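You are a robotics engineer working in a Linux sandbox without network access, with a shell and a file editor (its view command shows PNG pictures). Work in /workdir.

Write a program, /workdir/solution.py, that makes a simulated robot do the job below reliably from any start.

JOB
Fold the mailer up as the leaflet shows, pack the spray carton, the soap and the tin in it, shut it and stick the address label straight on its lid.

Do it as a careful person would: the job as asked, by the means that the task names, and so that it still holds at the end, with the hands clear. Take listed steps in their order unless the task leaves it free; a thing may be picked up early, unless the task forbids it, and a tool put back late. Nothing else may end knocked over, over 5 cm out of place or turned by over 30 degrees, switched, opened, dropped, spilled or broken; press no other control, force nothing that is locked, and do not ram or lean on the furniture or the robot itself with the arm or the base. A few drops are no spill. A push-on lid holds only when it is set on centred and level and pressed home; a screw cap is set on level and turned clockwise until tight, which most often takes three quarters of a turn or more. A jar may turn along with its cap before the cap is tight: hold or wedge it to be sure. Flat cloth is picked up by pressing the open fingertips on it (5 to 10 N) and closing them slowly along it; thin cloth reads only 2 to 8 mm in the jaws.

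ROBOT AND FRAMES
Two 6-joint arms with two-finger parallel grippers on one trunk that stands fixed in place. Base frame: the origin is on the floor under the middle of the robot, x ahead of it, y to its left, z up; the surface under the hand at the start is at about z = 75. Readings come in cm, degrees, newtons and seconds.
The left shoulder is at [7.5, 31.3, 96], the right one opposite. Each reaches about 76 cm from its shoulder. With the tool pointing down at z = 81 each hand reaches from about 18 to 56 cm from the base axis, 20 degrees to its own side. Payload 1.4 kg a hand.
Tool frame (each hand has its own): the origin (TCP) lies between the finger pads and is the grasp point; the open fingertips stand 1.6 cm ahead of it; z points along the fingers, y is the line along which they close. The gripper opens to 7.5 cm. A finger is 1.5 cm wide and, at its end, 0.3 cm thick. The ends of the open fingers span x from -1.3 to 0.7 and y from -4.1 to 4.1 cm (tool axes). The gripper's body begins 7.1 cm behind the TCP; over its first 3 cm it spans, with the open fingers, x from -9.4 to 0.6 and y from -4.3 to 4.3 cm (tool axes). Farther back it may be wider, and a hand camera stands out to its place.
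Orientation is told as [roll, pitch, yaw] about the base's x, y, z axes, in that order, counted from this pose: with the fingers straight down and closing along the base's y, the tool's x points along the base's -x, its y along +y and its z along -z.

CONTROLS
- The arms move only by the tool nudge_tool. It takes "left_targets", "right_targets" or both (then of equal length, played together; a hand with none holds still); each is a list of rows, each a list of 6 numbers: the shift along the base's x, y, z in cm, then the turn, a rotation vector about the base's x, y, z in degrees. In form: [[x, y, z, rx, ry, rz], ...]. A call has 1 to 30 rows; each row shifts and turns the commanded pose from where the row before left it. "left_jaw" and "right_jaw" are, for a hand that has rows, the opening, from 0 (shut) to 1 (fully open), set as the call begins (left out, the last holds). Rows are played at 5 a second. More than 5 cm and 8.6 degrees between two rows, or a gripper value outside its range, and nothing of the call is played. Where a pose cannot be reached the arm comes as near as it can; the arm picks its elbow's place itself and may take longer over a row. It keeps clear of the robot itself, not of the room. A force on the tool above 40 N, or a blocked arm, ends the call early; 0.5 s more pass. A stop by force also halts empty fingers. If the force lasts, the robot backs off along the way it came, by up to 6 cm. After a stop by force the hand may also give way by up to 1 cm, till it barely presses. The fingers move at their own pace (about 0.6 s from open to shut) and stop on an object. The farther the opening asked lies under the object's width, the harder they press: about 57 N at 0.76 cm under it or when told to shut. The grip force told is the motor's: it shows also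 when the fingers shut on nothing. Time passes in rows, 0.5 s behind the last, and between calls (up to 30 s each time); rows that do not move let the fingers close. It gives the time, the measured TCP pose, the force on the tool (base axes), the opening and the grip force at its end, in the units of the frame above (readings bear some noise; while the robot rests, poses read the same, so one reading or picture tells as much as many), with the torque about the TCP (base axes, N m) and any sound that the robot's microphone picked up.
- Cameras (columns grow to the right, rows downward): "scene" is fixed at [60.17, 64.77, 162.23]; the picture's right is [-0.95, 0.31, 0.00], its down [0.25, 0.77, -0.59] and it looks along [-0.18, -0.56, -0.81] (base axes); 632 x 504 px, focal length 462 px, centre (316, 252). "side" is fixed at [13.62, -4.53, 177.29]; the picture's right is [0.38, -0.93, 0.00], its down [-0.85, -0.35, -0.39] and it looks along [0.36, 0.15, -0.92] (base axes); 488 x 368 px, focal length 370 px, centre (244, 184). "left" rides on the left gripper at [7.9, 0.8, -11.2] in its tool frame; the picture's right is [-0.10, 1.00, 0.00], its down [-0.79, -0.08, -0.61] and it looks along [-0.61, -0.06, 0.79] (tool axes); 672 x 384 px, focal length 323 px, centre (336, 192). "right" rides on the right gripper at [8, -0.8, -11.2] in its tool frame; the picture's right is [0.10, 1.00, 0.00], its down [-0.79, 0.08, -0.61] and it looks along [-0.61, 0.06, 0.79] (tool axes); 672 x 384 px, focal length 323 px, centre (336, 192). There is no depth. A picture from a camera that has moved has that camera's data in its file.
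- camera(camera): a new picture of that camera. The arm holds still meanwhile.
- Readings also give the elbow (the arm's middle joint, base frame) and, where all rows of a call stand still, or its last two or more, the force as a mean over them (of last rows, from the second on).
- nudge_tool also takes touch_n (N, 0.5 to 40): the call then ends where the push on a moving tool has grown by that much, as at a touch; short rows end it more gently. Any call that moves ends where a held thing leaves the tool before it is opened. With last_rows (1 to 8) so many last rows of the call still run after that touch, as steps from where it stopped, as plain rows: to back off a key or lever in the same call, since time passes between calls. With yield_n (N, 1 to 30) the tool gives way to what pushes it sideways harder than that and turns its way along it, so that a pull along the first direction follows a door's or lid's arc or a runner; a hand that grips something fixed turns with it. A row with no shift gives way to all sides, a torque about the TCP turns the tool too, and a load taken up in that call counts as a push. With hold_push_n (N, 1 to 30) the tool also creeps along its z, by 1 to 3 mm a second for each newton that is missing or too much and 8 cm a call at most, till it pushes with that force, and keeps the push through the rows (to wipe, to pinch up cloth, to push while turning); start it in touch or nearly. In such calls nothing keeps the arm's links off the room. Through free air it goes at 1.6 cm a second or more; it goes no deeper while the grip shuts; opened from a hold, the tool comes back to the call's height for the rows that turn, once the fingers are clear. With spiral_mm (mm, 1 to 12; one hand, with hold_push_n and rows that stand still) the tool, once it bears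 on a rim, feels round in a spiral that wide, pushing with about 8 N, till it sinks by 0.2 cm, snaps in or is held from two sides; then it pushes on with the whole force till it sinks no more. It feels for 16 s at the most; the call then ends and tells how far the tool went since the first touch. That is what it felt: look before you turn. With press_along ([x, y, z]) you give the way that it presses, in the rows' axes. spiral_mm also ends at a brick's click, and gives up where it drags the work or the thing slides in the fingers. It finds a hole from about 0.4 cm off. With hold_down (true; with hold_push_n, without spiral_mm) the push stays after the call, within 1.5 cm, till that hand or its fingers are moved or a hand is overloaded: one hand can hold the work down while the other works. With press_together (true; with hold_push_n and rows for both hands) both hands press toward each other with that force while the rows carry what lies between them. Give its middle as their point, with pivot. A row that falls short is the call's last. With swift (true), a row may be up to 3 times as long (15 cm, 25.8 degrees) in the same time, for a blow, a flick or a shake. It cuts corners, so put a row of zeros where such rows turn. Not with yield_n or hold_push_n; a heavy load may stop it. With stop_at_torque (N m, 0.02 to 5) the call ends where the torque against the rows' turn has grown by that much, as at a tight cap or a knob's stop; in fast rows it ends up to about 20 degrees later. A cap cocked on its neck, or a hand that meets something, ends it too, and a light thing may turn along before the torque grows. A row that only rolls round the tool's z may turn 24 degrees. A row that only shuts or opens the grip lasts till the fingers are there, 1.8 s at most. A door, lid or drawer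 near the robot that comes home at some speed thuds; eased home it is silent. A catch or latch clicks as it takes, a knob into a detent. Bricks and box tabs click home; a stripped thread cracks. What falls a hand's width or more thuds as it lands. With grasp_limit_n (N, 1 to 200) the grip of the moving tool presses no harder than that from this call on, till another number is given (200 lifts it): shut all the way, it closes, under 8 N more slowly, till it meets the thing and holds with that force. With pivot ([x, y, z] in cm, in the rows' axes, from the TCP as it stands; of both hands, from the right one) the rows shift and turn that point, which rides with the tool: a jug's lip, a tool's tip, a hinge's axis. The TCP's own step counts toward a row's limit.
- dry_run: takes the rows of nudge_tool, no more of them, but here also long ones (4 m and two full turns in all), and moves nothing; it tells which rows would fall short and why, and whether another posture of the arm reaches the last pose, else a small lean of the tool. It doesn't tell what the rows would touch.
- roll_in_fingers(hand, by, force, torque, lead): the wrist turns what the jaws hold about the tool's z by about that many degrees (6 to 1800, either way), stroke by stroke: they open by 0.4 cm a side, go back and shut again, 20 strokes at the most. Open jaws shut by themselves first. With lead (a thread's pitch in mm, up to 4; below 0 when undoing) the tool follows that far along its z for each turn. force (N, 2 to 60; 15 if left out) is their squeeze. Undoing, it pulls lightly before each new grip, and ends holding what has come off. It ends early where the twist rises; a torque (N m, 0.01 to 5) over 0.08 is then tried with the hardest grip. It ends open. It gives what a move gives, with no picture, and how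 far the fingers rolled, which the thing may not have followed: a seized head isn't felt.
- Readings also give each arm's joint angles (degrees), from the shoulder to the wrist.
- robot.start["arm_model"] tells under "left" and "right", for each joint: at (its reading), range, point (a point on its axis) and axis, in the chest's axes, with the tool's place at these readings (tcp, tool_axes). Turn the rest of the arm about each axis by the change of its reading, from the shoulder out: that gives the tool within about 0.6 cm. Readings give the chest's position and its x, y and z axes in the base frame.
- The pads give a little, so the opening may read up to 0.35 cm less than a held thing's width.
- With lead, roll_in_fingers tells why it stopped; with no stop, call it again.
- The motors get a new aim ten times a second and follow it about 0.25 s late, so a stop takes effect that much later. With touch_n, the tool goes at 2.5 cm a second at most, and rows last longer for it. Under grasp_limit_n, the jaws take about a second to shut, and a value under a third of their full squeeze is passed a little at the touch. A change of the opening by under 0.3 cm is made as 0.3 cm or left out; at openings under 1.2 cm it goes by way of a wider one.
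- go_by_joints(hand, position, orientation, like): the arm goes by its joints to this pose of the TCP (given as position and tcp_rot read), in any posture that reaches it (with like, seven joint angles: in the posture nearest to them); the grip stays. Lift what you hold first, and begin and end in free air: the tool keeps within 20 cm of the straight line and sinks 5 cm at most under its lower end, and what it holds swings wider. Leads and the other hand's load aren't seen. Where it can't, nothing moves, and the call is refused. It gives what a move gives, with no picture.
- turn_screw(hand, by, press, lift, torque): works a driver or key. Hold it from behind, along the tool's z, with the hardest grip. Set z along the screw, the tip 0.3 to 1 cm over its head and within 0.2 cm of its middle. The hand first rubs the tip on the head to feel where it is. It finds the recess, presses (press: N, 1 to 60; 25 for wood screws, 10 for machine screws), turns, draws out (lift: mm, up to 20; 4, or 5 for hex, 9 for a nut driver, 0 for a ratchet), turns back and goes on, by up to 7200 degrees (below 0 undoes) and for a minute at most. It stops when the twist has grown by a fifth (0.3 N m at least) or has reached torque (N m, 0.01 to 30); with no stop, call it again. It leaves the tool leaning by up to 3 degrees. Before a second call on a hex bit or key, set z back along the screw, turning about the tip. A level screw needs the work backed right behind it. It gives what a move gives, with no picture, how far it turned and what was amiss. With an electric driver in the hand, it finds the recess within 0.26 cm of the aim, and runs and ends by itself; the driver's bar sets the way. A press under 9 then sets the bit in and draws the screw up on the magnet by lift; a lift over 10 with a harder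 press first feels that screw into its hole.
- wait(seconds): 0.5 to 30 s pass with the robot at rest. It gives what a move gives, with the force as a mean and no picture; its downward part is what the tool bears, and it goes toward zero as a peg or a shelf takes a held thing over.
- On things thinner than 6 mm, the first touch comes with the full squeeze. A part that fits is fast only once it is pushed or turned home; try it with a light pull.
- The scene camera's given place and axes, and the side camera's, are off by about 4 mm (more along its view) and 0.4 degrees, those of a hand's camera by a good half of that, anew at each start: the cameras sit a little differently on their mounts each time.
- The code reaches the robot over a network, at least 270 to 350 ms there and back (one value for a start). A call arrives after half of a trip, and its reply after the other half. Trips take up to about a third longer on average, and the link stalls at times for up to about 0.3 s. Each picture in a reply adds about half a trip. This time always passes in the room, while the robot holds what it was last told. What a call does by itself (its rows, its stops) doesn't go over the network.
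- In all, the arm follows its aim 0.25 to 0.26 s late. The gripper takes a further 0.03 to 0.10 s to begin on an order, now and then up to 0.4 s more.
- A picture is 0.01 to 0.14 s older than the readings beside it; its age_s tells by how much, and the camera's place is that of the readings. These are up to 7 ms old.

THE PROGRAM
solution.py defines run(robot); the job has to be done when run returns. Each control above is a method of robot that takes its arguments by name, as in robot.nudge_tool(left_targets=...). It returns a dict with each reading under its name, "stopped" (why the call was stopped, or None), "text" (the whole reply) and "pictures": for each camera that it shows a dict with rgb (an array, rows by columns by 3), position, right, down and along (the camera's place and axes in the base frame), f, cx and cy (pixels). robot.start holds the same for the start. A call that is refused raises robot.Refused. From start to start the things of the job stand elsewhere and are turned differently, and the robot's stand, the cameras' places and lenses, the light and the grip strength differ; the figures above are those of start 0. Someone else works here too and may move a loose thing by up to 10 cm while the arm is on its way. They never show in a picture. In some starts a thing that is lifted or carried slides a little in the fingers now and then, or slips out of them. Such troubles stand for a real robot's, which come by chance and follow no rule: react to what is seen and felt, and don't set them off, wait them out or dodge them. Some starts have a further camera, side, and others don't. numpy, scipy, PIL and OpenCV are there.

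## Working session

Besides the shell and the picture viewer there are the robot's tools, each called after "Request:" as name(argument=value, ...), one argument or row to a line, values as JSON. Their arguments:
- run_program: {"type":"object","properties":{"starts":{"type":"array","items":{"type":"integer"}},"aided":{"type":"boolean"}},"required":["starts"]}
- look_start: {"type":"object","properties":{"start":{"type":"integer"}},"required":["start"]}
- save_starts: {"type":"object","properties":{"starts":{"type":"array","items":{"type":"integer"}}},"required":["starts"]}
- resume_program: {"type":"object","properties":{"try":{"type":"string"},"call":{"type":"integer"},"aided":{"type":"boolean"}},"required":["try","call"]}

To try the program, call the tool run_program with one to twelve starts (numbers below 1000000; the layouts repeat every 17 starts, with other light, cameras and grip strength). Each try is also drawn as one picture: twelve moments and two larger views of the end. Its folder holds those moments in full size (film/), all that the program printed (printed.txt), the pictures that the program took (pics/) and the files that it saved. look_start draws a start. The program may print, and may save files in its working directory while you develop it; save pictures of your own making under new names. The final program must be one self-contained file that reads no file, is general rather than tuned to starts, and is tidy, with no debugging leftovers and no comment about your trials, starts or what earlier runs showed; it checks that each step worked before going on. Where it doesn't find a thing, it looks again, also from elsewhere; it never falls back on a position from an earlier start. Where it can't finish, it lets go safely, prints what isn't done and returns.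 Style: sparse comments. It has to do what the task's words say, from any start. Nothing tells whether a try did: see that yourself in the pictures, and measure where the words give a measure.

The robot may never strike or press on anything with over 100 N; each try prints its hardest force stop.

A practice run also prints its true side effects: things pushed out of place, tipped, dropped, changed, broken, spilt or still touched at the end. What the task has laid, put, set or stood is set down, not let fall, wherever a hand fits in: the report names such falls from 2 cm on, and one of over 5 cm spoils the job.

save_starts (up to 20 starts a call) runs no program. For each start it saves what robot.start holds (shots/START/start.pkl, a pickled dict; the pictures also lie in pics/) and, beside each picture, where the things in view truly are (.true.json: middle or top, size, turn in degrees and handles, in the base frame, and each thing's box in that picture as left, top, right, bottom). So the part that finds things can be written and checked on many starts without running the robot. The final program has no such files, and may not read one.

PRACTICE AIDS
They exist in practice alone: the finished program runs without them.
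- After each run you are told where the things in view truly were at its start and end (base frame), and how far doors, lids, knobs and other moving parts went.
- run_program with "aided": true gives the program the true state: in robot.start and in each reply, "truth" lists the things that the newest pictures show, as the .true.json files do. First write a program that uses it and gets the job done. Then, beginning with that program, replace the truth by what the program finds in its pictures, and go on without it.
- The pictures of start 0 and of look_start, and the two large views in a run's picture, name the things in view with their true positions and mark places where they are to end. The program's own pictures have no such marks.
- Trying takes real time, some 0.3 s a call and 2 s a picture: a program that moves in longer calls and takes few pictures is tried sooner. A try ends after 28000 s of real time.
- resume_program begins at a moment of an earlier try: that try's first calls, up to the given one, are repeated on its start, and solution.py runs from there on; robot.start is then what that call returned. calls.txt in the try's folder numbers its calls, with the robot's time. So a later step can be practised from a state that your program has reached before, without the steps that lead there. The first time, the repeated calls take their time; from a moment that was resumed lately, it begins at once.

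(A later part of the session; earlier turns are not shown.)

```bash
cd /workdir; cat dev/src/e_pack.py dev/src/f_shut.py dev/src/g_label.py
```

```text
# For each of the goods: its place in the box, the hand's lean along it, and the hand's turn as it lets go.
STOWAGE={Carton:(vec(3,2.6,1.25),10,tool(-90,17,-10)),Tin:(vec(-1.7,2.6,.75),20,tool(0,20)),Soap:(vec(-.3,-5.5,1.25),26,tool(0,26,-13))}

class Packer(Folder):
    """Lays the goods in the open box."""
    def grasp(s,thing):
        """The pose across a thing that comes closest to the lean it is stowed with and leaves the hand room."""
        h,kind=HAND[thing.side],type(thing); p=thing.origin()+.45*Z; out=heading(p-vec(6,30*thing.side,0)); blocks=s.obstacles(kind)
        yaws=out+vec(0,-35,35,-70,70) if kind is Tin else thing['yaw']+vec(0,180)
        options=[(.04*less+.05*extra+.003*abs(wrap(yaw-out)+20*(kind is Carton)),spin(rz(out)@Y,-extra)@rz(yaw)@tool(0,STOWAGE[kind][1]-less))
                 for yaw in yaws for less in (0,8,16) for extra in (0,6,12,18)]
        best=(-9,)
        for cost,R in sorted(options,key=lambda option:option[0]):
            if 1.5-cost<best[0]: break
            room=s.rooms(h,[(at,R) for at in (p,p+5*Z,p+12*Z-3*R[:,2]*[1,1,0])],7.5,blocks).min()
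            best=max(best,(room-cost-3*(room<.1),R),key=lambda option:option[0])
        return p-TABLE*Z,best[1]
    def holds(s,kind): return abs(s.gap(HAND[kind.side])-kind.size[1])<.7
    def pick(s,kind):
        h=HAND[kind.side]; thing=s.approach(kind,s.grasp,7.5); p,R=s.grasp(thing)
        s.go(h,(p+2.5*Z,R),p,step=1.2); s.grip(h,0,20); s.go(h,p+3.3*Z,step=1.2); s.adopt(s.mailer)
        return s.holds(kind)
    def stow(s,kind):
        h,side=HAND[kind.side],kind.side; p,_,R=STOWAGE[kind]; over=s.world(vec(p[0]-1,p[1],11.5)); start=s.arms[h].goal[0]
        ways=[[s.world(vec(-2,v*side,z)) for z in (3.8,11.5)] for v in (20,25)]
        ways+=[[s.world(vec(7,28*side,3.8))]+ways[0]]+[way+[s.world(vec(-3,16*side,12))] for way in s.roundabout(h,over)]
        s.travel(h,over,s.axes@R,kind.size[1],s.obstacles(kind),ways,kind.size[0]/2)
        if not s.holds(kind): return False
        s.locate(); s.go(h,(p+vec(-.3,0,7),R),p+2*Z,step=2,free=True); s.go(h,p-.2*Z,step=.5,still=1); held=s.holds(kind)
        s.grip(h,kind.size[1]+.7); s.go(h,p+3*Z,p+vec(-.5,0,9),vec(-3,p[1]+3*side,13),step=2)
        return held
    def lies_inside(s,kind):
        h=HAND[kind.side]; s.hover(h,s.aim(h)[0]*[1,1,0]+13*Z,(vec(-4,12*kind.side,13),tool(0,15)),(vec(-2,2*kind.side,11),tool(0,25)),jaw=7.5)
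        thing,likeness=Plan(s.look(h,*s.fixed),kind.size[2]+.3).spot(kind,s.origin,9,TEAL); s.likeness=likeness,s.local(thing.origin())
        return likeness>.45
    def pack(s,kind):
        for _ in range(5):
            s.slide(kind,2); packed=s.pick(kind) and (s.stow(kind) or s.lies_inside(kind))
            if packed: del s.things[kind]
            s.park(kind.side)
            if packed: return
            s.find(kind,s.look(*s.fixed,HAND[kind.side]),s.things[kind].origin())
        raise Failed(f'the {kind.name} could not be packed')
def on_lid(lid,tuck,along,v,off=.2):
    """A point off the outside of the lid (along below 0) or of its tuck flap, counted from the crease between them."""
    corner=vec(5.64,v,7.04)+spin(Y,-lid)@Z*10.97
    return corner+spin(Y,-lid-(tuck if along>0 else 0))@vec(off,0,along)

class Closer(Packer):
    """Folds the lid's flaps and shuts it."""
    def hold_lid(s,side):
        h=HAND[side]; R=tool(-90*side,0,-52*side); p=vec(5.64,3.4*side,16.8)
        s.hover(h,(vec(3,20*side,19),R),vec(5.64,11*side,19.5),jaw=5); s.go(h,vec(5.64,6*side,18.7),p,step=1.5,free=True)
        s.grip(h,0); s.bear_down(h,6)
    def leave_lid(s,side):
        h=HAND[side]; s.go(h,s.aim(h)); s.grip(h,4.7); s.go(h,vec(5.64,6*side,18.7),vec(5.64,11*side,19.5),vec(7,19*side,19))
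    def fold_wing(s,side):
        """Sweep a wing round with one finger and squeeze it toward the lid, which the other hand holds."""
        h,other=HAND[side],HAND[-side]; R=tool(-90*side,0,-55*side); r=4.2
        def finger(angle,gap=4.7,share=1,radius=r):
            Q=rz(side*angle); force=Q@X*-share*torque(max(angle,0),10)/radius*vec(angle<90,1,0)
            return vec(5.64,8.7*side,13.6)+Q@vec(.2,radius*side,0)+X*gap/2,R,force
        s.hover(h,finger(-12,radius=10),finger(-20),jaw=4.7)
        s.go(h,*[finger(a) for a in (0,20,40,60,80,100,115)],step=.8,still=1,brace=other)
        for a in (138,163):
            gap=r*sind(a)-.2*cosd(a)+.15; s.go(h,finger(a,gap),jaw=gap,step=.6,still=1,brace=other)
        s.go(h,finger(163,7.5,0)[0]-X*(7.5-gap),jaw=7.5,step=1,brace=other,still=1)
        s.go(h,s.aim(h)[0]+9*side*Y,vec(3,18*side,18)); s.mailer.pose['wing',side]=87
    def fold_wings(s):
        s.hold_lid(-1); s.locate(); s.fold_wing(1); s.locate(); s.hold_lid(1); s.leave_lid(-1); s.locate(); s.fold_wing(-1); s.leave_lid(1)
        s.park(); s.locate({('wing',side):(0,87,105) for side in SIDES})
    def crease_tuck(s):
        """Pinch the tuck flap and turn it down, bending the lid back, while the other hand holds the front wall."""
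        h,other='right','left'; spot=vec(-5.64,5.5,5.6)
        def pinch(lid,tuck,share=1,back=0):
            R=tool(90,lid+tuck,40); force=(torque(tuck,16.6)+torque(-lid,17.4))/11*share
            return on_lid(lid,tuck,4.5,-2,0)-R[:,2]*back,R,spin(Y,-lid)@X*force
        s.hover(other,(vec(-5,17,15),tool(-90,0,-45)),spot+vec(0,2,5),jaw=4); s.go(other,spot,step=1.5,free=True); s.grip(other,0); s.bear_down(other,8)
        s.locate(); s.hover(h,(vec(3,-17,22),pinch(0,15)[1]),pinch(0,4,0,6),jaw=4.5); s.go(h,pinch(0,0),step=1.5); s.grip(h,0)
        s.go(h,*[pinch(0,a) for a in range(10,71,10)],turn=5,still=1,brace=other)
        for a in (15,30,45): s.go(h,pinch(7-a,71+a),pinch(-a,78+a),step=.7,still=1,brace=other)
        s.wait(15)
        s.go(h,*[pinch(*step) for step in ((-32,108,.6),(-18,92,.3),(-5,76,0),(5,71,-.2))],step=.8,turn=5,still=1,brace=other)
        s.grip(h,3); s.go(h,pinch(3,71,0,4),(vec(-3,-6,24),tool(90,35,25)))
        s.go(other,s.aim(other)); s.grip(other,3.5); s.go(other,spot+vec(0,1,4),vec(-5,17,13))
        s.park(1); s.locate({'lid':(-30,-12,12),'tuck':(0,74,96)})
    def shut(s):
        """Bring the lid down with the tuck flap drawn in between the right hand's fingers, then press it home with the left."""
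        h,other,v='right','left',-4
        def finger(lid,tuck,gap,du=0,down=0):
            R=tool(90,du,35); force=spin(Y,-lid)@X*-torque(lid+12,17.4)/7*(gap<5)-down*Z
            return on_lid(lid,tuck,4.2,v)-R[:,1]*gap/2,R,force
        def above(du,gap,off):
            R=tool(90,du,35); return on_lid(66,0,-3.5,v,off)+R[:,1]*gap/2,R
        def pressing(lid,force=0,off=.2): return on_lid(lid,0,-3,6,off),tool(-90,0,-35),spin(Y,-lid)@X*-force
        p,R,_=finger(s.mailer['lid'],s.mailer['tuck'],5.6,5); s.hover(h,(p+2.5*Z,R),p+Z,jaw=5.6)
        for lid,tuck,down in ((-5,82,1),(3,92,2),(12,103,3)): s.go(h,finger(lid,tuck,5.6,0,down),step=.7,still=1)
        s.go(h,finger(22,120,4.4,0,1),jaw=4.4,step=.6,still=1)
        s.go(h,*[finger(lid,120,4.4,lid-25,1) for lid in (30,40,50,57,66)],step=.6,turn=3,still=1)
        s.locate({'lid':68,'tuck':112},[other])
        s.hover(other,pressing(66,0,5),pressing(66,0,1.5),jaw=0); s.go(other,pressing(68,3),step=.5,still=1)
        s.go(h,above(5,5,.7),jaw=5,turn=4,still=1); s.go(h,above(0,6,5),(vec(-3,-20,15),tool(70,0,35)),jaw=6)
        for lid,force in ((77,4),(86,5),(90,10),(90,18)): s.go(other,pressing(lid,force),step=.5,still=1)
        s.wait(15); s.go(other,pressing(90),pressing(90,0,6))
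        s.mailer.pose['tuck']=88; s.park(); s.locate({'lid':(42,90,90)})
LABEL_V,LID_TOP,PINCH=-1.9,7.2,2.7

class Labeller(Closer):
    """Peels the label off its feeder and sticks it on the lid."""
    def label_grasp(s,label):
        """How the right hand can pinch the label's free end, and then lay it on the lid: its turn to the label, roll and lean."""
        R,blocks=label.axes(),s.obstacles(Label); p=label.origin()+R@vec(-PINCH,0,7.5); best=(-9,)
        for turn,roll,du in ((turn,roll,du) for du in (62,48) for turn in (0,-20,20,-35,35,-50) for roll in (90,-90)):
            taking,laying=R@rz(turn)@tool(roll,du),s.axes@rz(turn)@tool(roll,68)
            room=min(*s.rooms('right',[(p+R@d,taking) for d in (ZERO,vec(-4,0,3),vec(1.3,0,6))],3,blocks),
                     *s.rooms('right',[(s.world(vec(u,LABEL_V,z)),laying) for u,z in ((-PINCH,12),(-6,9))],3,blocks[:2]))
            best=max(best,(room-abs(turn)/100-(62-du)/30-.2*(roll<0),turn,roll,du))
        if best[0]<-.5: raise Failed('the label is out of reach')
        return best[1:]
    def take_label(s):
        h='right'; label=s.things[Label]; p=label.origin()+label.axes()@vec(-5,0,15); p[0]=max(p[0],29)
        s.travel(h,p,reaching(-1,p,label['yaw'],15),7.5,s.obstacles(),s.roundabout(h,p),jaw=7.5)
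        label=s.find(Label,s.look(h),label.origin()); turn,roll,du=s.label_grasp(label); s.label_hold=turn,roll
        R=label.axes()@rz(turn)@tool(roll,du); p=label.origin()+label.axes()@vec(-4-PINCH,0,10.5)
        s.travel(h,p,R,3,s.obstacles(),[[],[p+4*Z],[p+vec(3,0,7)]],jaw=3)
        label=s.find(Label,s.look(h),label.origin()); s.frame(label['x'],label['y'],label['yaw'])
        s.hover(h,(vec(-2.5-PINCH,0,7.5),rz(turn)@tool(roll,du))); s.go(h,vec(-PINCH,0,7.5),step=1,free=True); s.grip(h,0,20)
        s.go(h,vec(.4-PINCH,0,9.5),step=.5); s.go(h,vec(1.3-PINCH,0,12),vec(1.3-PINCH,0,13.5),step=.7); s.adopt(s.mailer)
    def stick_label(s):
        """Lay the label on the lid, hold its far end down, slide the fingers off it and press it on all over."""
        h,other='right','left'; turn,roll=s.label_hold; R=rz(turn)@tool(roll,68)
        def at(u,z=0,v=0): return vec(u,LABEL_V+v,LID_TOP+z)
        p=s.world(at(-PINCH,5)); s.travel(h,p,s.axes@R,0,s.obstacles(Label),[[],[s.world(at(0,7,-12))]])
        s.hover(other,(vec(1,12,17),tool(-90,0,-25)),jaw=7.5); s.locate()
        s.hover(h,(at(-2.5,3),R)); s.go(h,at(-2.5,2),at(-2.65,1),at(-PINCH,.4),step=.4); s.look(other)
        s.hover(other,(at(2.3,5,3),tool(-90,0,-35)),at(2.3,1.5),jaw=0); s.go(other,at(2.3),(at(2.3),None,-8*Z),step=.5,still=2)
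        s.go(h,at(-PINCH,.9),jaw=1,still=2,grasp_limit_n=200); s.go(h,at(-4,.9),step=.3); s.go(h,at(-6.5,1.5),step=.6)
        s.go(h,(vec(-4,-14,16),tool(roll/2,10,30)),step=3,turn=8); s.look(h)
        for u in (2.3,0,-2.6):
            s.go(other,s.aim(other)[0],s.aim(other)[0]+1.5*Z,at(u,1.5),jaw=0,step=1); s.go(other,at(u),(at(u),None,-8*Z),step=.6,still=2)
        s.withdraw(other,7); s.park(); s.look(*s.arms)
```

```bash
cd /workdir; python3 dev/o.py 100 | cut -c1-260
```

```text
### 100_start68
== survey call 0 t 0 | @40.9,7.9,7
== clear_table call 20 t 23 | @40.9,7.9,7
== drag call 29 t 45 | @40.9,7.9,7
== raise_flaps 1 call 51 t 80 | @35.8,3.0,-2
== raise_flaps -1 call 81 t 132 | lbear=96 linn=21 ltop=2 @35.9,3.1,-1
== crease_back call 111 t 187 | rbear=96 rinn=23 rtop=3 @35.9,3.1,-1
== fold_front call 146 t 252 | back=46 lbear=90 rbear=89 @41.3,2.8,0
== bar_walls call 219 t 389 | back=43 front=69 lfear=104 rfear=104 @42.5,3.0,0
== roll_wall -1 call 262 t 456 | front=42 lfear=118 lout=4 rbear=93 @48.9,7.9,15
== seat_wall -1 call 271 t 479 | lfear=145 lout=2 @50.2,12.4,24
 !! 275 ['stopped in row 11 (left hand): the held thing left the tool; the commanded pose is now the measured one']
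 !! 288 ['stopped in row 4 (right hand): the force on the tool passed its limit at 40 N (the readings are from after the stop); the commanded pose is now the measured one']
== EXC call 292 Failed('the tabs did not click home') ['seat_wall:169'] | front=37 lfear=142 lout=0 rfear=115 @49.9,12.9,26
### 100_start69
== survey call 0 t 0 | @45.6,-1.1,25
== clear_table call 20 t 24 | @45.6,-1.1,25
== drag call 42 t 69 | @45.6,-1.1,25
== raise_flaps 1 call 64 t 104 | @35.9,3.3,-1
== raise_flaps -1 call 94 t 157 | lbear=96 linn=23 ltop=3 @35.9,3.3,-1
== crease_back call 124 t 212 | rbear=96 rinn=19 rtop=6 @35.9,3.3,-1
== fold_front call 159 t 279 | back=46 lbear=89 rbear=89 @41.4,3.4,0
== bar_walls call 232 t 418 | back=44 front=70 lfear=104 rfear=104 @42.7,3.1,0
== roll_wall -1 call 271 t 479 | back=86 front=90 lfear=102 @41.3,3.1,1
== seat_wall -1 call 280 t 502 | rfear=90 rinn=132 rout=90 rtop=31 @41.4,3.1,1
 !! 291 ['heard: click, click', 'stopped in row 1 (right hand): the force on the tool passed its limit at 40 N (the readings are from after the stop); the commanded pose is now the measured one']
== unbar call 293 t 525 | rinn=95 rtop=85 @41.4,3.1,2
== roll_wall 1 call 305 t 538 | @41.8,3.4,2
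== seat_wall 1 call 314 t 563 | lfear=90 linn=132 lout=90 ltop=30 @42.0,3.3,1
 !! 319 ['heard: click, click']
== leave_walls call 321 t 575 | linn=91 ltop=90 @42.1,3.4,1
== pack spray carton call 330 t 585 | @42.3,3.3,-1
== pack tin call 357 t 646 | back=89 lid=-2 @42.5,3.4,-2
== pack soap call 375 t 677 | @42.5,3.4,-2
== place_box (41, 1) call 393 t 707 | @42.4,3.2,-1
== fold_wings call 410 t 730 | @41.4,1.6,0
== crease_tuck call 453 t 799 | lwin=88 rwin=88 @41.0,1.4,2
== shut call 480 t 864 | lid=-8 tuck=72 @41.0,1.3,3
== take_label call 504 t 922 | lid=92 tuck=88 @40.7,1.1,2
== stick_label call 513 t 943 | @40.7,1.1,2
== end call 539 t 990 real 1269 | @40.5,1.1,2
### 100_start70
== survey call 0 t 0 | @38.0,6.1,-11
== clear_table call 20 t 22 | @38.0,6.1,-11
== drag call 38 t 57 | @38.0,6.1,-11
== raise_flaps 1 call 52 t 76 | @35.9,2.9,0
== raise_flaps -1 call 82 t 127 | lbear=96 linn=19 ltop=2 @36.0,2.9,0
== crease_back call 112 t 180 | rbear=96 rinn=17 rtop=2 @36.0,2.9,0
== fold_front call 147 t 242 | back=47 lbear=90 rbear=90 @41.6,2.9,0
== bar_walls call 220 t 374 | back=44 front=73 lfear=104 rfear=103 @43.0,2.8,2
== roll_wall -1 call 260 t 431 | back=77 front=87 lfear=101 @41.3,2.7,1
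== seat_wall -1 call 269 t 453 | rfear=91 rinn=109 rout=89 rtop=50 @41.4,2.7,1
 !! 274 ['stopped in row 1 (right hand): the force on the tool passed its limit at 40 N (the readings are from after the stop); the commanded pose is now the measured one']
== EXC call 288 Failed('the tabs did not click home') ['seat_wall:169'] | back=82 lbear=93 lfear=107 rtop=70 @41.7,2.9,2
### 100_start71
== survey call 0 t 0 | @40.2,9.2,1
== clear_table call 20 t 23 | @40.2,9.2,1
== drag call 38 t 58 | @40.2,9.2,1
== raise_flaps 1 call 52 t 78 | @35.7,8.1,2
== raise_flaps -1 call 82 t 129 | lbear=96 linn=20 @35.7,8.1,2
== crease_back call 112 t 184 | rbear=96 rinn=20 rtop=2 @35.8,8.1,2
== fold_front call 147 t 250 | back=47 lbear=89 rbear=90 @40.9,7.7,1
== bar_walls call 220 t 384 | back=44 front=71 lbear=91 lfear=104 rfear=103 @42.3,7.5,2
== roll_wall -1 call 261 t 446 | front=90 lfear=101 @40.5,8.2,2
== seat_wall -1 call 270 t 471 | back=42 lfear=105 rfear=90 rinn=130 rout=90 rtop=31 @41.2,8.8,7
 !! 282 ['stopped in row 4 (right hand): the held thing left the tool; the commanded pose is now the measured one']
 !! 289 ['stopped in row 4 (right hand): the held thing left the tool; the commanded pose is now the measured one']
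 !! 290 ['stopped in row 1 (right hand): the held thing left the tool; the commanded pose is now the measured one']
== EXC call 292 Failed('the tabs did not click home') ['seat_wall:169'] | front=82 lfear=101 rinn=111 rtop=70 @40.7,8.6,4
### 100_start72
== survey call 0 t 0 | @32.6,6.7,-3
== clear_table call 20 t 22 | @32.6,6.7,-3
== drag call 55 t 86 | @32.6,6.7,-3
== raise_flaps 1 call 69 t 106 | @35.5,10.5,-2
== raise_flaps -1 call 99 t 157 | lbear=96 linn=23 @35.5,10.5,-2
== crease_back call 129 t 211 | lbear=94 rbear=96 rinn=18 rtop=2 @35.6,10.5,-2
== fold_front call 164 t 276 | back=47 lbear=89 rbear=90 @41.4,11.6,0
== bar_walls call 237 t 409 | back=44 front=70 lbear=91 lfear=104 rfear=103 @42.3,11.5,0
== roll_wall -1 call 280 t 476 | front=34 lbear=93 lid=-2 @47.4,20.4,-6
== EXC call 283 Unreachable('the right hand cannot reach [50 12 82]') ['roll_wall:156'] | front=39 lbear=95 lfear=128 rinn=44 rout=29 rtop=14 @48.9,27.4,7
### 100_start74
== survey call 0 t 0 | @27.7,7.2,2
== clear_table call 20 t 24 | @27.7,7.2,2
== drag call 55 t 92 | @27.7,7.2,2
== raise_flaps 1 call 69 t 114 | @32.9,10.9,2
== raise_flaps -1 call 99 t 166 | lbear=96 linn=19 @33.0,11.0,2
== crease_back call 129 t 221 | lbear=94 rbear=96 rinn=14 rtop=2 @33.0,11.0,2
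== fold_front call 164 t 288 | back=47 lbear=90 rbear=89 @40.5,11.8,0
== bar_walls call 237 t 428 | back=44 front=70 lfear=104 rfear=104 @41.7,11.9,1
== roll_wall -1 call 280 t 496 | front=38 lfear=158 rbear=91 @43.4,20.0,-9
== EXC call 285 Unreachable('the right hand cannot reach [44 14 80]') ['roll_wall:157'] | front=18 lfear=104 rinn=10 rtop=0 @43.9,20.3,-8
### 100_start75
== survey call 0 t 0 | @36.8,10.4,5
== clear_table call 20 t 23 | @36.8,10.4,5
== drag call 56 t 89 | @36.8,10.4,5
== raise_flaps 1 call 78 t 122 | @35.0,10.6,1
== raise_flaps -1 call 108 t 174 | lbear=96 linn=18 ltop=2 @35.1,10.6,1
== crease_back call 138 t 229 | rbear=96 rinn=13 rtop=3 @35.1,10.6,1
== fold_front call 173 t 296 | back=46 lbear=90 rbear=89 @40.6,10.5,0
== bar_walls call 246 t 431 | front=72 lfear=104 rfear=104 rtop=5 @41.5,10.7,1
 !! 283 ['stopped in row 1 (left hand): the held thing left the tool; the commanded pose is now the measured one']
== roll_wall -1 call 290 t 500 | front=46 lfear=167 @47.8,25.6,10
== EXC call 291 Unreachable('the right hand cannot reach [50 15 86]') ['roll_wall:154'] | @47.9,25.6,9
### 100_start76
== survey call 0 t 0 | @35.7,1.1,-4
== clear_table call 20 t 22 | @35.7,1.1,-4
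== drag call 42 t 63 | @35.7,1.1,-4
== raise_flaps 1 call 56 t 82 | @35.7,3.9,-2
== raise_flaps -1 call 86 t 133 | lbear=96 linn=18 ltop=4 @35.8,3.9,-2
== crease_back call 116 t 186 | rbear=96 rinn=17 rtop=6 @35.8,3.9,-2
== fold_front call 151 t 250 | back=46 lbear=89 rbear=89 @41.3,4.7,0
== bar_walls call 224 t 381 | back=44 front=71 lbear=95 lfear=104 rfear=103 @42.1,4.6,1
== roll_wall -1 call 263 t 439 | front=90 lbear=88 lfear=92 @40.6,4.5,1
== seat_wall -1 call 272 t 461 | back=41 lfear=94 rfear=90 rinn=65 rout=89 rtop=97 @40.8,5.0,4
 !! 276 ['heard: click, click']
== unbar call 279 t 473 | lfear=92 rinn=91 rtop=89 @40.7,5.0,4
== roll_wall 1 call 291 t 488 | lfear=94 @42.1,4.5,1
== seat_wall 1 call 300 t 510 | lbear=90 lfear=90 linn=135 lout=90 ltop=23 @42.2,4.4,0
 !! 305 ['heard: click, click', 'stopped in row 1 (left hand): the force on the tool passed its limit at 40 N (the readings are from after the stop); the commanded pose is now the measured one']
== leave_walls call 307 t 522 | linn=97 ltop=83 @42.2,4.9,0
== pack spray carton call 316 t 531 | @41.8,4.7,0
== pack tin call 334 t 573 | @41.8,4.7,0
== pack soap call 352 t 602 | @41.8,4.7,0
== place_box (41, 1) call 370 t 635 | @41.7,4.4,1
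== fold_wings call 407 t 695 | back=23 rwin=-2 @28.7,0.4,-4
== EXC call 436 Unreachable('the right hand cannot reach [52 -17 92]') ['fold_wings:27', 'fold_wing:20'] | @28.7,0.4,-4
```

```bash
cd /workdir; python3 dev/o.py 100 68 219:262 v | cut -c1-200; python3 dev/o.py 100 69 232:271 v | cut -c1-200;  python3 dev/o.py 100 71 220:261 v | cut -c1-200
```

```text
### 100_start68
 @219 L98 at [42.3 3.3 0.4] err [-0.2 0.3 0.4] 1265 0.84 rfear:96/104
== bar_walls call 219 t 389 | back=43 front=69 lfear=104 rfear=104 @42.5,3.0,0
#220 L102 l [3.1 9.4 12.6] e [-0.1 0.2 -0.2] F [0 0 0] g 4.0 |
#220 L102 r [3.1 -9.4 12.6] e [-0.4 0 -0.5] F [-6 -4 -1] g 4.16 |
 @224 L102 at [42.4 3.3 0.4] err [-0.1 0.3 0.4] 863 0.87 rfear:96/104
#225 L103 l [5.7 9.4 8.3] e [-0.1 0.3 -0.2] F [-7 2 0] g 4.0 |
#225 L103 r [5.7 -9.4 8.3] e [-0.2 -0.5 -0.2] F [-6 -4 0] g 4.16 |
#226 L103 l [6.6 9.4 5.5] e [0.2 0 0] F [-5 2 0] g 4.0 |
#226 L103 r [6.6 -9.4 5.5] e [-0.2 -0.2 -0.2] F [-8 -3 -1] g 4.16 |
#227 grip l 0.2 56.6 @=(42.5, 3.2, 1, 0) lfear=103
#228 grip r 0.2 57.1 @=(42.6, 3.0, 1, 0) lbear=89 rbear=90
#229 L112 l [4.9 9.4 5.5] e [0.2 -0.2 0.5] F [4 -1 -1] g 0.2 | @=(42.8, 2.9, 1, 3) back=60 lbear=90 rbear=91
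#229 L112 r [4.9 -9.4 5.5] e [0.2 0.2 0.4] F [5 3 -2] g 0.2 |
#230 grip l 2.0 0.1 rbear=90
#231 L118 l [4.9 9.4 5.5] e [-0.3 0.1 -0.1] F [-4 2 0] g 2.0 | @=(42.7, 2.9, 1, 3) back=59
#232 grip l 0.2 56.8 @=(42.8, 3.1, 1, 3) lbear=89
#233 grip r 2.0 0.0
#234 L118 r [4.9 -9.4 5.5] e [0.1 -0 -0.1] F [-1 0 -1] g 2.0 |
#235 grip r 0.2 57.3 @=(42.7, 2.9, 1, 3) rbear=91
#236 L112 l [4 9.4 5.3] e [-0.3 -0.1 0.1] F [3 -1 0] g 0.2 | @=(42.5, 3.0, 1, 4) back=69
#236 L112 r [4 -9.4 5.3] e [0 0.2 -0.1] F [5 3 -2] g 0.2 |
#237 L179 l [3.1 9.1 5.3] e [-0.6 -0.3 -0.1] F [2 -1 0] g 0.2 | @=(41.3, 2.6, 1, 2)
#237 L179 r [3 -9.7 5.3] e [-0.3 0.1 -0.2] F [2 1 -1] g 0.2 |
#238 L112 l [2 9.4 4.2] e [-1 -0.3 -0.5] F [-4 1 17] g 0.2 | @=(40.7, 2.7, 1, 2) back=92 lbear=88 rout=1
#238 L112 r [2 -9.4 4.2] e [-0.5 0.1 -0.5] F [-2 1 17] g 0.2 |
#239 L15 r [2 -9.4 4.2] e [-0.6 0.1 -0.5] F [-1 -1 22] g 0.2 |
#240 L107 l [2 9.4 4.2] e [-0.9 -0.2 -0.3] F [-4 2 7] g 0.2 | @=(40.8, 2.7, 1, 2)
#241 grip l 3.52 0.0 @=(40.4, 2.9, 3, 2) lfear=104 rbear=92
#242 L108 l [-0 16.4 13.2] e [-0.1 0 -0] F [-4 0 -1] g 3.52 | @=(40.3, 3.0, 3, 2) front=70
#243 L130 l [-7 15 15] e [0.2 -0 0.5] F [4 0 1] g 5.0 | @=(40.3, 3.0, 4, 2)
 @247 L130 at [40.1 3.1 3.6] err [-0.2 0.1 -0.4] 706 0.95 rfear:96/107
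#248 L10 l [-2.9 4 8] e [-0.1 -0.2 0.1] F [-1 0 3] g 5.0 | @=(40.2, 3.0, 4, 2) rbear=93 rfear=108
#249 L133 l [-0.4 4 6.2] e [-2.7 0 -0.2] F [-3 -1 23] g 5.04 | lfear=103
#250 L107 r [2.8 -9.7 4.2] e [-0.3 0.8 -0.3] F [-2 -1 1] g 0.2 | @=(40.2, 3.1, 5, 3) front=72
#251 grip r 3.52 0.0 @=(40.3, 3.1, 5, 0) back=44 front=92 lbear=89 lfear=101 lout=1 rfear=104 rout=0
#252 L108 r [0.8 -16.7 13.2] e [0.2 0.1 0.1] F [-7 1 -2] g 3.52 |
#253 L139 l [-0.4 4 6.2] e [0.4 0.4 -0.5] F [5 -3 16] g 5.96 | @=(40.2, 3.1, 5, 0) rfear=103
#254 L139 l [-0.4 4 6.2] e [-1.3 0.2 -0.2] F [4 0 19] g 5.96 | front=78 lfear=103
#255 L139 l [-0.4 4 6.2] e [-6 0.1 -1.5] F [-5 -2 17] g 6.12 | @=(40.0, 3.2, 4, 7) front=46 lfear=102 lout=2
#256 L139 l [-0.4 4 6.2] e [-5.8 0.2 -1.5] F [-6 -3 16] g 6.12 | @=(40.0, 3.2, 4, 6) front=45 lfear=101
#257 L139 l [-0.4 4 6.2] e [-5.8 0.4 -1.6] F [-8 -3 17] g 6.16 | @=(40.1, 3.2, 4, 4) front=43 lfear=100
#258 L142 l [-0.4 4 6.2] e [-0.2 1.3 -2.1] F [-3 -2 11] g 6.16 | @=(46.9, 5.9, 10, 16) front=42 lfear=106 lout=3
 @262 L134 at [51.6 10.7 -11.7] err [2.7 2.8 -26.7] 62 0.06 rfear:96/103 lfear:103/118 front:88/42 back:83/44
== roll_wall -1 call 262 t 456 | front=42 lfear=118 lout=4 rbear=93 @48.9,7.9,15
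### 100_start69
 @232 L98 at [42.2 2.7 0.4] err [-0.5 -0.4 0.4] 1289 0.86 lfear:92/104
== bar_walls call 232 t 418 | back=44 front=70 lfear=104 rfear=104 @42.7,3.1,0
#233 L102 l [3 9.4 12.6] e [-0.2 0.3 -0.2] F [-4 3 0] g 4.0 |
#233 L102 r [3 -9.4 12.6] e [-0.2 0.4 -0.3] F [-5 -5 0] g 3.96 |
 @237 L102 at [42.3 2.7 0.5] err [-0.4 -0.4 0.5] 947 0.85 lfear:92/104
#238 L103 l [5.6 9.4 8.3] e [-0.2 0.3 0.1] F [-5 2 -1] g 4.0 |
#238 L103 r [5.6 -9.4 8.3] e [0.1 -0.1 -0.2] F [-5 -2 1] g 3.96 |
#239 L103 l [6.6 9.4 5.5] e [0.3 -0.2 0.1] F [-7 2 1] g 4.0 |
#239 L103 r [6.6 -9.4 5.5] e [-0.1 -0.1 -0.2] F [-9 -5 0] g 3.96 |
#240 grip l 0.22 55.1 @=(42.7, 3.0, 0, 0) lbear=90 rfear=103
#241 grip r 0.22 54.9 rbear=90
#242 L112 l [4.9 9.4 5.5] e [-0.2 -0.1 0.3] F [7 -3 -2] g 0.22 | @=(42.3, 2.9, 1, 0) back=61 lbear=89 rbear=91
#242 L112 r [4.9 -9.4 5.5] e [0.1 0 0.2] F [3 2 -2] g 0.22 |
#243 grip l 2.02 0.0 @=(42.3, 2.9, 1, 1)
#244 L118 l [4.9 9.4 5.5] e [-0.3 0.1 -0.2] F [-6 2 1] g 2.02 |
#245 grip l 0.22 55.1 rbear=90
#246 grip r 2.02 0.0 @=(42.3, 3.0, 1, 1)
#247 L118 r [4.9 -9.4 5.5] e [-0.1 -0.1 0] F [-7 -3 0] g 2.02 | @=(42.3, 3.0, 1, 0)
#248 grip r 0.22 54.9 @=(42.3, 2.9, 1, 0)
#249 L112 l [4 9.4 5.3] e [-0.4 -0.2 -0.2] F [4 -2 1] g 0.22 | @=(42.1, 2.9, 1, 0) back=72 lbear=90 lfear=103
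#249 L112 r [4 -9.4 5.3] e [-0.2 -0 -0] F [3 2 0] g 0.22 |
#250 L179 l [3.3 9.7 5.3] e [-0.5 -0.3 -0.1] F [0 0 0] g 0.22 | @=(41.3, 3.1, 1, 0) lbear=89
#250 L179 r [3.1 -9.1 5.3] e [-0.2 -0.1 -0] F [3 3 0] g 0.22 |
#251 L112 l [2 9.4 4.2] e [-0.4 -0.4 -0.1] F [0 1 13] g 0.22 | @=(41.4, 3.1, 1, 0)
#251 L112 r [2 -9.4 4.2] e [-0.1 -0 -0.1] F [-1 -1 13] g 0.22 |
#252 L15 r [2 -9.4 4.2] e [-0.3 0.1 -0.3] F [0 -1 16] g 0.22 |
#253 L107 l [2 9.4 4.2] e [-0.3 -0.3 0.1] F [0 1 5] g 0.22 | @=(41.3, 3.1, 1, 0)
#254 grip l 3.49 0.1
#255 L108 l [-0 16.4 13.2] e [-0.1 -0.1 -0.1] F [-2 0 0] g 3.49 | back=92
#256 L130 l [-7 15 15] e [-0 -0.1 0.3] F [4 -1 1] g 5.0 |
 @260 L130 at [40.9 2.7 1.1] err [-0.4 -0.4 0.1] 813 0.93 lfear:91/103
#261 L10 l [-2.7 4 8] e [-0 -0.2 0] F [-2 2 3] g 5.0 |
#262 L133 l [-0.4 4 6.2] e [0.2 0.1 -0.3] F [0 0 21] g 4.97 | front=92 lfear=102
#263 L107 r [2.4 -9.1 4.2] e [0.1 -0.1 0.2] F [1 -1 0] g 0.22 |
#264 grip r 3.49 0.1
#265 L108 r [0.4 -16.1 13.2] e [-0 -0.4 -0] F [0 0 -1] g 3.49 |
#266 L139 l [-0.4 4 6.2] e [-0 0 -0.2] F [2 -1 18] g 5.98 | back=86 front=90
#267 L142 l [-0.4 4 6.2] e [0.3 0.1 -0.1] F [1 -1 18] g 5.98 |
 @271 L134 at [41 2.8 1] err [-0.3 -0.3 0] 641 0.93 lfear:91/102
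== roll_wall -1 call 271 t 479 | back=86 front=90 lfear=102 @41.3,3.1,1
### 100_start71
 @220 L98 at [42.3 7.6 1.6] err [-0 0.1 -0.4] 1363 0.82
== bar_walls call 220 t 384 | back=44 front=71 lbear=91 lfear=104 rfear=103 @42.3,7.5,2
#221 L102 l [2.9 9.4 12.6] e [-0.2 0.1 -0.3] F [-1 0 0] g 3.99 |
#221 L102 r [2.9 -9.4 12.6] e [-0.3 -0.1 -0.2] F [-3 -4 0] g 3.91 |
 @225 L102 at [42.3 7.6 1.6] err [0 0.1 -0.4] 831 0.9
#226 L103 l [5.5 9.4 8.4] e [-0 0.7 -0.1] F [-4 2 0] g 3.99 |
#226 L103 r [5.5 -9.4 8.4] e [0.3 -0.3 -0.1] F [-7 -4 -2] g 3.91 |
#227 L103 l [6.5 9.4 5.5] e [-0 -0.1 -0.1] F [-4 2 0] g 3.99 |
#227 L103 r [6.5 -9.4 5.5] e [-0.3 -0.2 -0.2] F [-6 -3 0] g 3.91 |
#228 grip l 0.19 56.7 @=(42.3, 7.4, 2, 0)
#229 grip r 0.19 57.1 lbear=90
#230 L112 l [4.9 9.4 5.5] e [0.3 -0.3 0.5] F [4 -1 -1] g 0.19 | @=(42.3, 7.4, 2, 2) back=60 lbear=91 rbear=91
#230 L112 r [4.9 -9.4 5.5] e [0.1 -0 0.3] F [5 3 0] g 0.19 |
#231 grip l 2.01 0.2 rbear=90
#232 L118 l [4.9 9.4 5.5] e [-0.1 -0.1 -0.1] F [-4 2 0] g 2.01 |
#233 grip l 0.19 56.6 @=(42.3, 7.5, 2, 2) lbear=90
#234 grip r 2.01 0.2
#235 L118 r [4.9 -9.4 5.5] e [-0.1 0.1 0.2] F [-3 -1 0] g 2.01 |
#236 grip r 0.19 56.8
#237 L112 l [4 9.4 5.3] e [-0.1 -0.1 -0] F [4 -1 -1] g 0.19 | @=(42.2, 7.3, 2, 2) lfear=103
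#237 L112 r [4 -9.4 5.3] e [-0.1 -0.1 0.2] F [5 3 0] g 0.19 |
#238 L179 l [3.4 9.7 5.3] e [-0.4 0.2 -0.2] F [2 -2 -2] g 0.19 | @=(41.0, 8.1, 0, 2)
#238 L179 r [2.9 -9 5.3] e [-0.5 0.2 0] F [1 0 0] g 0.19 |
#239 L112 l [2 9.4 4.2] e [-0.4 0.1 -0.4] F [-1 1 15] g 0.19 | @=(40.8, 8.1, 1, 1) lbear=91
#239 L112 r [2 -9.4 4.2] e [-0.5 0.2 -0.2] F [-1 -1 14] g 0.19 |
#240 L15 r [2 -9.4 4.2] e [-0.6 0.2 -0.4] F [-1 -2 19] g 0.19 |
#241 L107 l [2 9.4 4.2] e [-0.3 0.1 -0.2] F [-1 2 4] g 0.19 | lfear=104
#242 grip l 3.5 0.0 rfear=104
#243 L108 l [-0 16.4 13.2] e [0 -0.2 0.1] F [-6 -1 -1] g 3.5 | @=(40.7, 8.1, 1, 1) back=92
#244 L130 l [-7 15 15] e [0.4 -0.2 0.6] F [4 0 0] g 5.02 |
 @248 L130 at [40.7 8.2 1] err [-0 0.1 0] 706 0.93
#249 L10 l [-2.6 4 8] e [0 -0.4 0.3] F [1 1 2] g 5.02 | @=(40.6, 8.2, 2, 1)
#250 L133 l [-0.4 4 6.2] e [-2.2 -0 0.2] F [-2 -2 23] g 5.05 | rbear=91 rfear=105
#251 L107 r [2.6 -9.6 4.2] e [-0.3 0.4 0.1] F [0 -2 4] g 0.19 | front=72
#252 grip r 3.5 0.0 @=(40.6, 8.2, 2, 0) back=44 front=92 lfear=102 rfear=103
#253 L108 r [0.6 -16.6 13.2] e [-0.1 0.1 0.1] F [-6 -1 -1] g 3.5 |
#254 L139 l [-0.4 4 6.2] e [0.3 0.2 -0.1] F [5 -3 18] g 5.93 | front=91
#255 L139 l [-0.4 4 6.2] e [0 0.2 -0] F [6 -3 19] g 5.93 | front=89
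#256 L139 l [-0.4 4 6.2] e [0.1 0.3 -0] F [4 -3 18] g 5.93 |
#257 L142 l [-0.4 4 6.2] e [0.3 0.2 -0] F [3 -3 18] g 5.97 | front=90
 @261 L134 at [40.6 8.3 1.5] err [0.1 0.1 -0.5] 537 0.65 back:54/44
== roll_wall -1 call 261 t 446 | front=90 lfear=101 @40.5,8.2,2
```

```bash
cd /workdir; cat dev/mont.py; ls runs/100_start68/pics | tail -24; for s in 70 72 74 75 76; do python3 dev/o.py 100 $s v | awk '/== bar_walls/{f=1} /== roll_wall -1/{if(f){print;exit}} f' | grep -E "==|L130|L10 |L13[3-9]|L142|L15 |L107|grip r 3" | cut -c1-170; done
```

```text
import sys,glob,os,numpy as np,cv2
# usage: mont.py run cols scale [ids...] ; pictures of a run in one sheet
run=sorted(glob.glob(f'/workdir/runs/{sys.argv[1]}*'))[-1] if sys.argv[1]!='last' else sorted(glob.glob('/workdir/runs/*'),key=os.path.getmtime)[-1]
cols=int(sys.argv[2]); sc=float(sys.argv[3])
fs=sorted(f for f in glob.glob(run+'/pics/*.png') if not os.path.basename(f).startswith('000'))
sel=sys.argv[4:]
for a in list(sel):
    if a in('scene','side','left','right'): fs=[f for f in fs if a in os.path.basename(f)]; sel.remove(a)
    elif ':' in a: i,j=a.split(':'); fs=fs[int(i or 0):int(j) if j else None]; sel.remove(a)
if sel: fs=[f for f in fs if str(int(os.path.basename(f).split('_')[0])) in sel]
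W,H=int(672*sc),int((504 if any('scene' in f for f in fs) else 384)*sc)
ims=[]
for f in fs:
    im=cv2.imread(f); n=os.path.basename(f)[:-4]
    im=(255*(im/255.)**0.8).astype(np.uint8)
    im=cv2.resize(im,None,fx=sc,fy=sc,interpolation=cv2.INTER_AREA if sc<1 else cv2.INTER_CUBIC)
    c=np.zeros((H,W,3),np.uint8); im=im[:H,:W]; c[:im.shape[0],:im.shape[1]]=im
    cv2.putText(c,n,(4,16),0,.55,(0,0,255),2); ims.append(c)
while len(ims)%cols: ims.append(ims[0]*0)
cv2.imwrite('/tmp/m.png',np.vstack([np.hstack(ims[i:i+cols]) for i in range(0,len(ims),cols)]))
print(run,len(fs))
250_scene.json
250_scene.png
251_side.json
251_side.png
252_left.json
252_left.png
253_right.json
253_right.png
274_scene.json
274_scene.png
275_side.json
275_side.png
276_left.json
276_left.png
277_right.json
277_right.png
290_scene.json
290_scene.png
291_side.json
291_side.png
292_left.json
292_left.png
293_right.json
293_right.png
== bar_walls call 220 t 374 | back=44 front=73 lfear=104 rfear=103 @43.0,2.8,2
#240 L15 r [2 -9.4 4.2] e [-0.6 0.3 -0.5] F [1 0 15] g 0.21 |
#241 L107 l [2 9.4 4.2] e [-0.2 -0.1 0.1] F [-1 1 5] g 0.21 |
#244 L130 l [-7 15 15] e [0.3 0 0.5] F [3 -1 1] g 5.0 |
 @248 L130 at [40.9 2.9 0.6] err [-0.4 0.2 -0.4] 666 0.93
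#249 L10 l [-2.3 4 7.9] e [-0 -0.3 0.3] F [1 1 1] g 5.0 | @=(41.3, 2.7, 1, 0)
#250 L133 l [-0.4 4 6.2] e [-2 0 -0] F [-4 -3 23] g 5.04 | lfear=104
#251 L107 r [2.5 -9.3 4.2] e [-0.3 -0 0.1] F [-1 -2 2] g 0.21 | front=75 rfear=104
#252 grip r 3.5 0.0 back=84 front=89 lbear=90 lfear=102 lid=-1 rfear=103
#254 L139 l [-0.4 4 6.2] e [-0.2 0.2 0] F [1 -1 20] g 5.92 | back=77 front=88 lbear=89 lfear=101 lid=0
#255 L139 l [-0.4 4 6.2] e [-0.3 0.2 -0] F [2 -1 20] g 5.92 | front=87 lbear=90
#256 L142 l [-0.4 4 6.2] e [-0.1 0.2 0.1] F [-1 -1 20] g 5.92 |
 @260 L134 at [40.9 2.9 0.6] err [-0.4 0.2 -0.4] 628 0.94
== roll_wall -1 call 260 t 431 | back=77 front=87 lfear=101 @41.3,2.7,1
== bar_walls call 237 t 409 | back=44 front=70 lbear=91 lfear=104 rfear=103 @42.3,11.5,0
#257 L15 r [2 -9.4 4.2] e [-0.2 0.3 -0.2] F [4 2 10] g 0.2 |
#258 L107 l [2 9.4 4.2] e [-0.5 0.2 -0.1] F [-2 0 8] g 0.2 | lfear=104
#261 L130 l [-7 15 15] e [-0 -0.2 0.5] F [5 1 0] g 5.0 |
 @265 L130 at [40.9 18 0.4] err [-0.4 0.2 -0.6] 704 0.87 rfear:93/103 lfear:93/104
#266 L10 l [-2.6 4 8] e [-0.1 -0 0.1] F [0 1 2] g 5.0 |
#267 L133 l [-0.4 4 6.2] e [-1.7 -0.1 0.1] F [-3 0 20] g 5.02 | @=(41.2, 17.8, 1, 0) front=74 lfear=107 rbear=89 rfear=104
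#268 L107 r [2.5 -9.4 4.2] e [-0.1 0.3 0.2] F [2 3 -2] g 0.2 | @=(41.2, 17.8, 1, 1) front=77 rbear=90
#269 grip r 3.5 0.2 @=(41.2, 17.8, 1, 0) back=77 front=81 rfear=103
#271 L139 l [-0.4 4 6.2] e [-5.1 0.1 -3] F [-1 1 5] g 5.98 | @=(44.3, 20.8, 6, 12) back=45 front=42 lbear=93 lfear=149 lout=1
#272 L139 l [-0.4 4 6.2] e [-4.1 0.8 -4.4] F [-3 -3 5] g 5.98 | @=(45.6, 21.4, 4, 17) front=33 lfear=158 lout=0
#273 L139 l [-0.4 4 6.2] e [-1.8 1.5 -4.8] F [-2 -1 2] g 5.96 | @=(47.2, 20.8, -2, 23) front=32 rbear=89
#274 L139 l [-0.4 4 6.2] e [-0.1 1.8 -4.7] F [-2 -1 2] g 5.96 | @=(48.1, 20.3, -7, 24) front=33 lfear=129
#275 L139 l [-0.4 4 6.2] e [-0.5 1.8 -4.8] F [0 0 1] g 5.96 | @=(47.8, 20.4, -6, 25) front=34 lfear=108
#276 L142 l [-0.4 4 6.2] e [-0.9 1.7 -4.9] F [0 -1 2] g 5.96 | @=(47.4, 20.4, -6, 26) lfear=105
 @280 L134 at [50.9 20.6 -4.5] err [3.5 0.2 1.5] 103 0.11 ltop:7/-0 rfear:93/103 lfear:93/105 front:88/34 back:89/45
== roll_wall -1 call 280 t 476 | front=34 lbear=93 lid=-2 @47.4,20.4,-6
== bar_walls call 237 t 428 | back=44 front=70 lfear=104 rfear=104 @41.7,11.9,1
#257 L15 r [2 -9.4 4.2] e [-0.9 0.6 -0.6] F [1 2 17] g 0.22 |
#258 L107 l [2 9.4 4.2] e [-0.7 0.1 -0.4] F [-4 2 6] g 0.22 | rfear=103 rout=1
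#261 L130 l [-7 15 15] e [0.2 0 0.6] F [4 2 0] g 5.01 | rbear=92
 @265 L130 at [39.9 18.4 3] err [0.3 0.3 0] 708 0.84 rfear:99/106 lfear:86/104
#266 L10 l [-2.6 4 8] e [0.2 -0.1 0.1] F [0 0 2] g 5.01 | @=(39.5, 18.2, 4, 2) rfear=107
#267 L133 l [-0.4 4 6.2] e [-2.3 -0.5 0.2] F [-1 -2 20] g 5.04 | lfear=119 rbear=91 rfear=106
#268 L107 r [3.1 -10 4.2] e [-0.8 0.9 -0] F [0 -1 0] g 0.22 | @=(39.5, 18.1, 3, 2)
#269 grip r 3.5 0.1 @=(39.5, 18.1, 3, 0) back=44 front=68 lbear=91 lout=1 rfear=104 rout=0
#271 L139 l [-0.4 4 6.2] e [-4.6 0.7 -4.3] F [0 -1 4] g 6.05 | @=(41.4, 19.6, -7, 22) front=42 lfear=164 lout=0 rfear=103
#272 L139 l [-0.4 4 6.2] e [-4 0.9 -4.7] F [-3 -1 3] g 6.05 | @=(41.9, 19.6, -8, 23) front=38 lout=1
#273 L139 l [-0.4 4 6.2] e [-2.4 1.2 -4.7] F [-1 -2 2] g 6.02 | @=(43.4, 20.0, -9, 27) lfear=162
#274 L139 l [-0.4 4 6.2] e [-2.4 1.2 -4.7] F [-2 -1 2] g 6.05 |
#275 L139 l [-0.4 4 6.2] e [-2.5 1.2 -4.7] F [1 0 2] g 6.02 | lfear=158
#276 L142 l [-0.4 4 6.2] e [-2.5 1.2 -4.8] F [0 0 3] g 6.05 |
 @280 L134 at [47 21.4 -19.6] err [3.6 1.4 -10.6] 50 0.06 front:88/38 back:89/44 lfear:86/158
== roll_wall -1 call 280 t 496 | front=38 lfear=158 rbear=91 @43.4,20.0,-9
== bar_walls call 246 t 431 | front=72 lfear=104 rfear=104 rtop=5 @41.5,10.7,1
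#266 L15 r [2 -9.4 4.2] e [-0.6 0.6 -0.3] F [2 3 12] g 0.21 | lbear=92 lfear=105
#267 L107 l [2 9.4 4.2] e [-0.6 0.2 -0.3] F [0 -2 8] g 0.23 |
#270 L130 l [-7 15 15] e [-0.2 0.5 0.5] F [5 2 1] g 5.02 | @=(40.5, 18.7, 1, 1)
 @274 L130 at [40.4 18.5 0.8] err [-0.1 -0.2 -0.2] 835 0.96 rfear:95/104
#275 L10 l [-2.4 4 7.9] e [0.1 -0.3 0.2] F [0 1 2] g 5.02 | @=(40.4, 18.7, 1, 1)
#276 L133 l [-0.4 4 6.2] e [-2 -0 -0.1] F [-1 -1 20] g 5.04 |
#277 L107 r [2.9 -9.9 4.2] e [-0.7 0.7 0.1] F [1 1 -1] g 0.21 | @=(40.4, 18.7, 1, 2) back=91 front=74 lfear=105
#278 grip r 3.5 0.0 @=(40.4, 18.7, 1, 0) back=44 front=72 rbear=90
#280 L139 l [-0.4 4 6.2] e [-5.9 -0.2 -1.6] F [-4 -2 13] g 6.08 | @=(40.2, 18.7, 0, 6) front=44 lfear=108
#281 L139 l [-0.4 4 6.2] e [-5.9 -0.3 -1.5] F [-5 -1 13] g 6.08 | @=(40.3, 18.7, 0, 5)
#282 L139 l [-0.4 4 6.2] e [-1.9 1.3 -4] F [-3 -2 2] g 5.93 | @=(47.3, 24.7, 13, 25) front=42 lfear=154 lout=2
#284 L139 l [-0.4 4 6.2] e [-1.5 2.2 -4.6] F [3 1 0] g 6.04 | @=(48.2, 25.5, 10, 20) back=45 front=46 lfear=164 lout=1
#285 L139 l [-0.4 4 6.2] e [-2 2.5 -4.8] F [2 1 0] g 6.04 | @=(47.8, 25.6, 10, 21) lfear=166
#286 L142 l [-0.4 4 6.2] e [-2 2.5 -4.9] F [3 0 -1] g 6.04 | lfear=167
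 @290 L134 at [50.4 27.6 -0.2] err [2.6 2 -10.2] 216 0.19 lfear:105/167 ltop:-3/2 rfear:95/103 front:88/46 back:80/45
== roll_wall -1 call 290 t 500 | front=46 lfear=167 @47.8,25.6,10
== bar_walls call 224 t 381 | back=44 front=71 lbear=95 lfear=104 rfear=103 @42.1,4.6,1
#244 L15 r [2 -9.4 4.2] e [-0.7 -0.1 -0.5] F [-3 -2 17] g 0.19 |
#245 L107 l [2 9.4 4.2] e [-0.7 -0.3 -0.1] F [-2 1 3] g 0.19 |
#248 L130 l [-7 15 15] e [0.6 0.1 0.6] F [4 -1 1] g 4.99 |
 @252 L130 at [40.2 4.8 0.3] err [-0.4 0.3 -0.7] 740 0.95 lfear:80/103 lbear:94/88 rfear:89/104
#253 L10 l [-2.5 4 7.9] e [-0.1 -0.4 0.1] F [2 0 1] g 4.99 | @=(40.6, 4.5, 1, 0) rfear=104
#254 L133 l [-0.4 4 6.2] e [-2.1 0.3 -0.1] F [-2 -1 23] g 5.06 | lfear=95
#255 L107 r [3.2 -9.2 4.2] e [-0.4 0 -0.2] F [-1 -3 0] g 0.19 | front=73
#256 grip r 3.5 0.0 @=(40.6, 4.5, 1, 1) back=44 front=92 lfear=93 lout=1 rfear=103
#258 L139 l [-0.4 4 6.2] e [0.3 0.5 -0.3] F [5 -1 18] g 5.94 | @=(40.6, 4.5, 1, 0) front=90
#259 L142 l [-0.4 4 6.2] e [0.4 0.6 -0.3] F [4 -2 15] g 5.95 |
 @263 L134 at [40.3 4.7 0.7] err [-0.3 0.2 -0.3] 419 0.51 lfear:80/92 lbear:94/88 back:76/44 rfear:89/103
== roll_wall -1 call 263 t 439 | front=90 lbear=88 lfear=92 @40.6,4.5,1Exception ignored on flushing sys.stdout:
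BrokenPipeError: [Errno 32] Broken pipe
Traceback (most recent call last):
  File "/workdir/dev/o.py", line 18, in <module>
    print(re.sub(r' +',' ',l.rstrip()).replace('[ ','[').replace(' ]',']').replace('. ',' ').replace('.]',']').replace('-0 ','0 ').replace('0.','.').replace(' .',' .') if 0 else re.sub(r'\.(?=[ \]])','',re.sub(r' +',' ',l.rstrip())).replace('[ ','[').replace(' ]',']'))
    ~~~~~^^^^^^^^^^^^^^^^^^^^^^^^^^^^^^^^^^^^^^^^^^^^^^^^^^^^^^^^^^^^^^^^^^^^^^^^^^^^^^^^^^^^^^^^^^^^^^^^^^^^^^^^^^^^^^^^^^^^^^^^^^^^^^^^^^^^^^^^^^^^^^^^^^^^^^^^^^^^^^^^^^^^^^^^^^^^^^^^^^^^^^^^^^^^^^^^^^^^^^^^^^^^^^^^^^^^^^^^^^^^^^^^^^^^^^^^^^^^^^^^^^^^^^^^^^^^^^^^^^^^
BrokenPipeError: [Errno 32] Broken pipe
```

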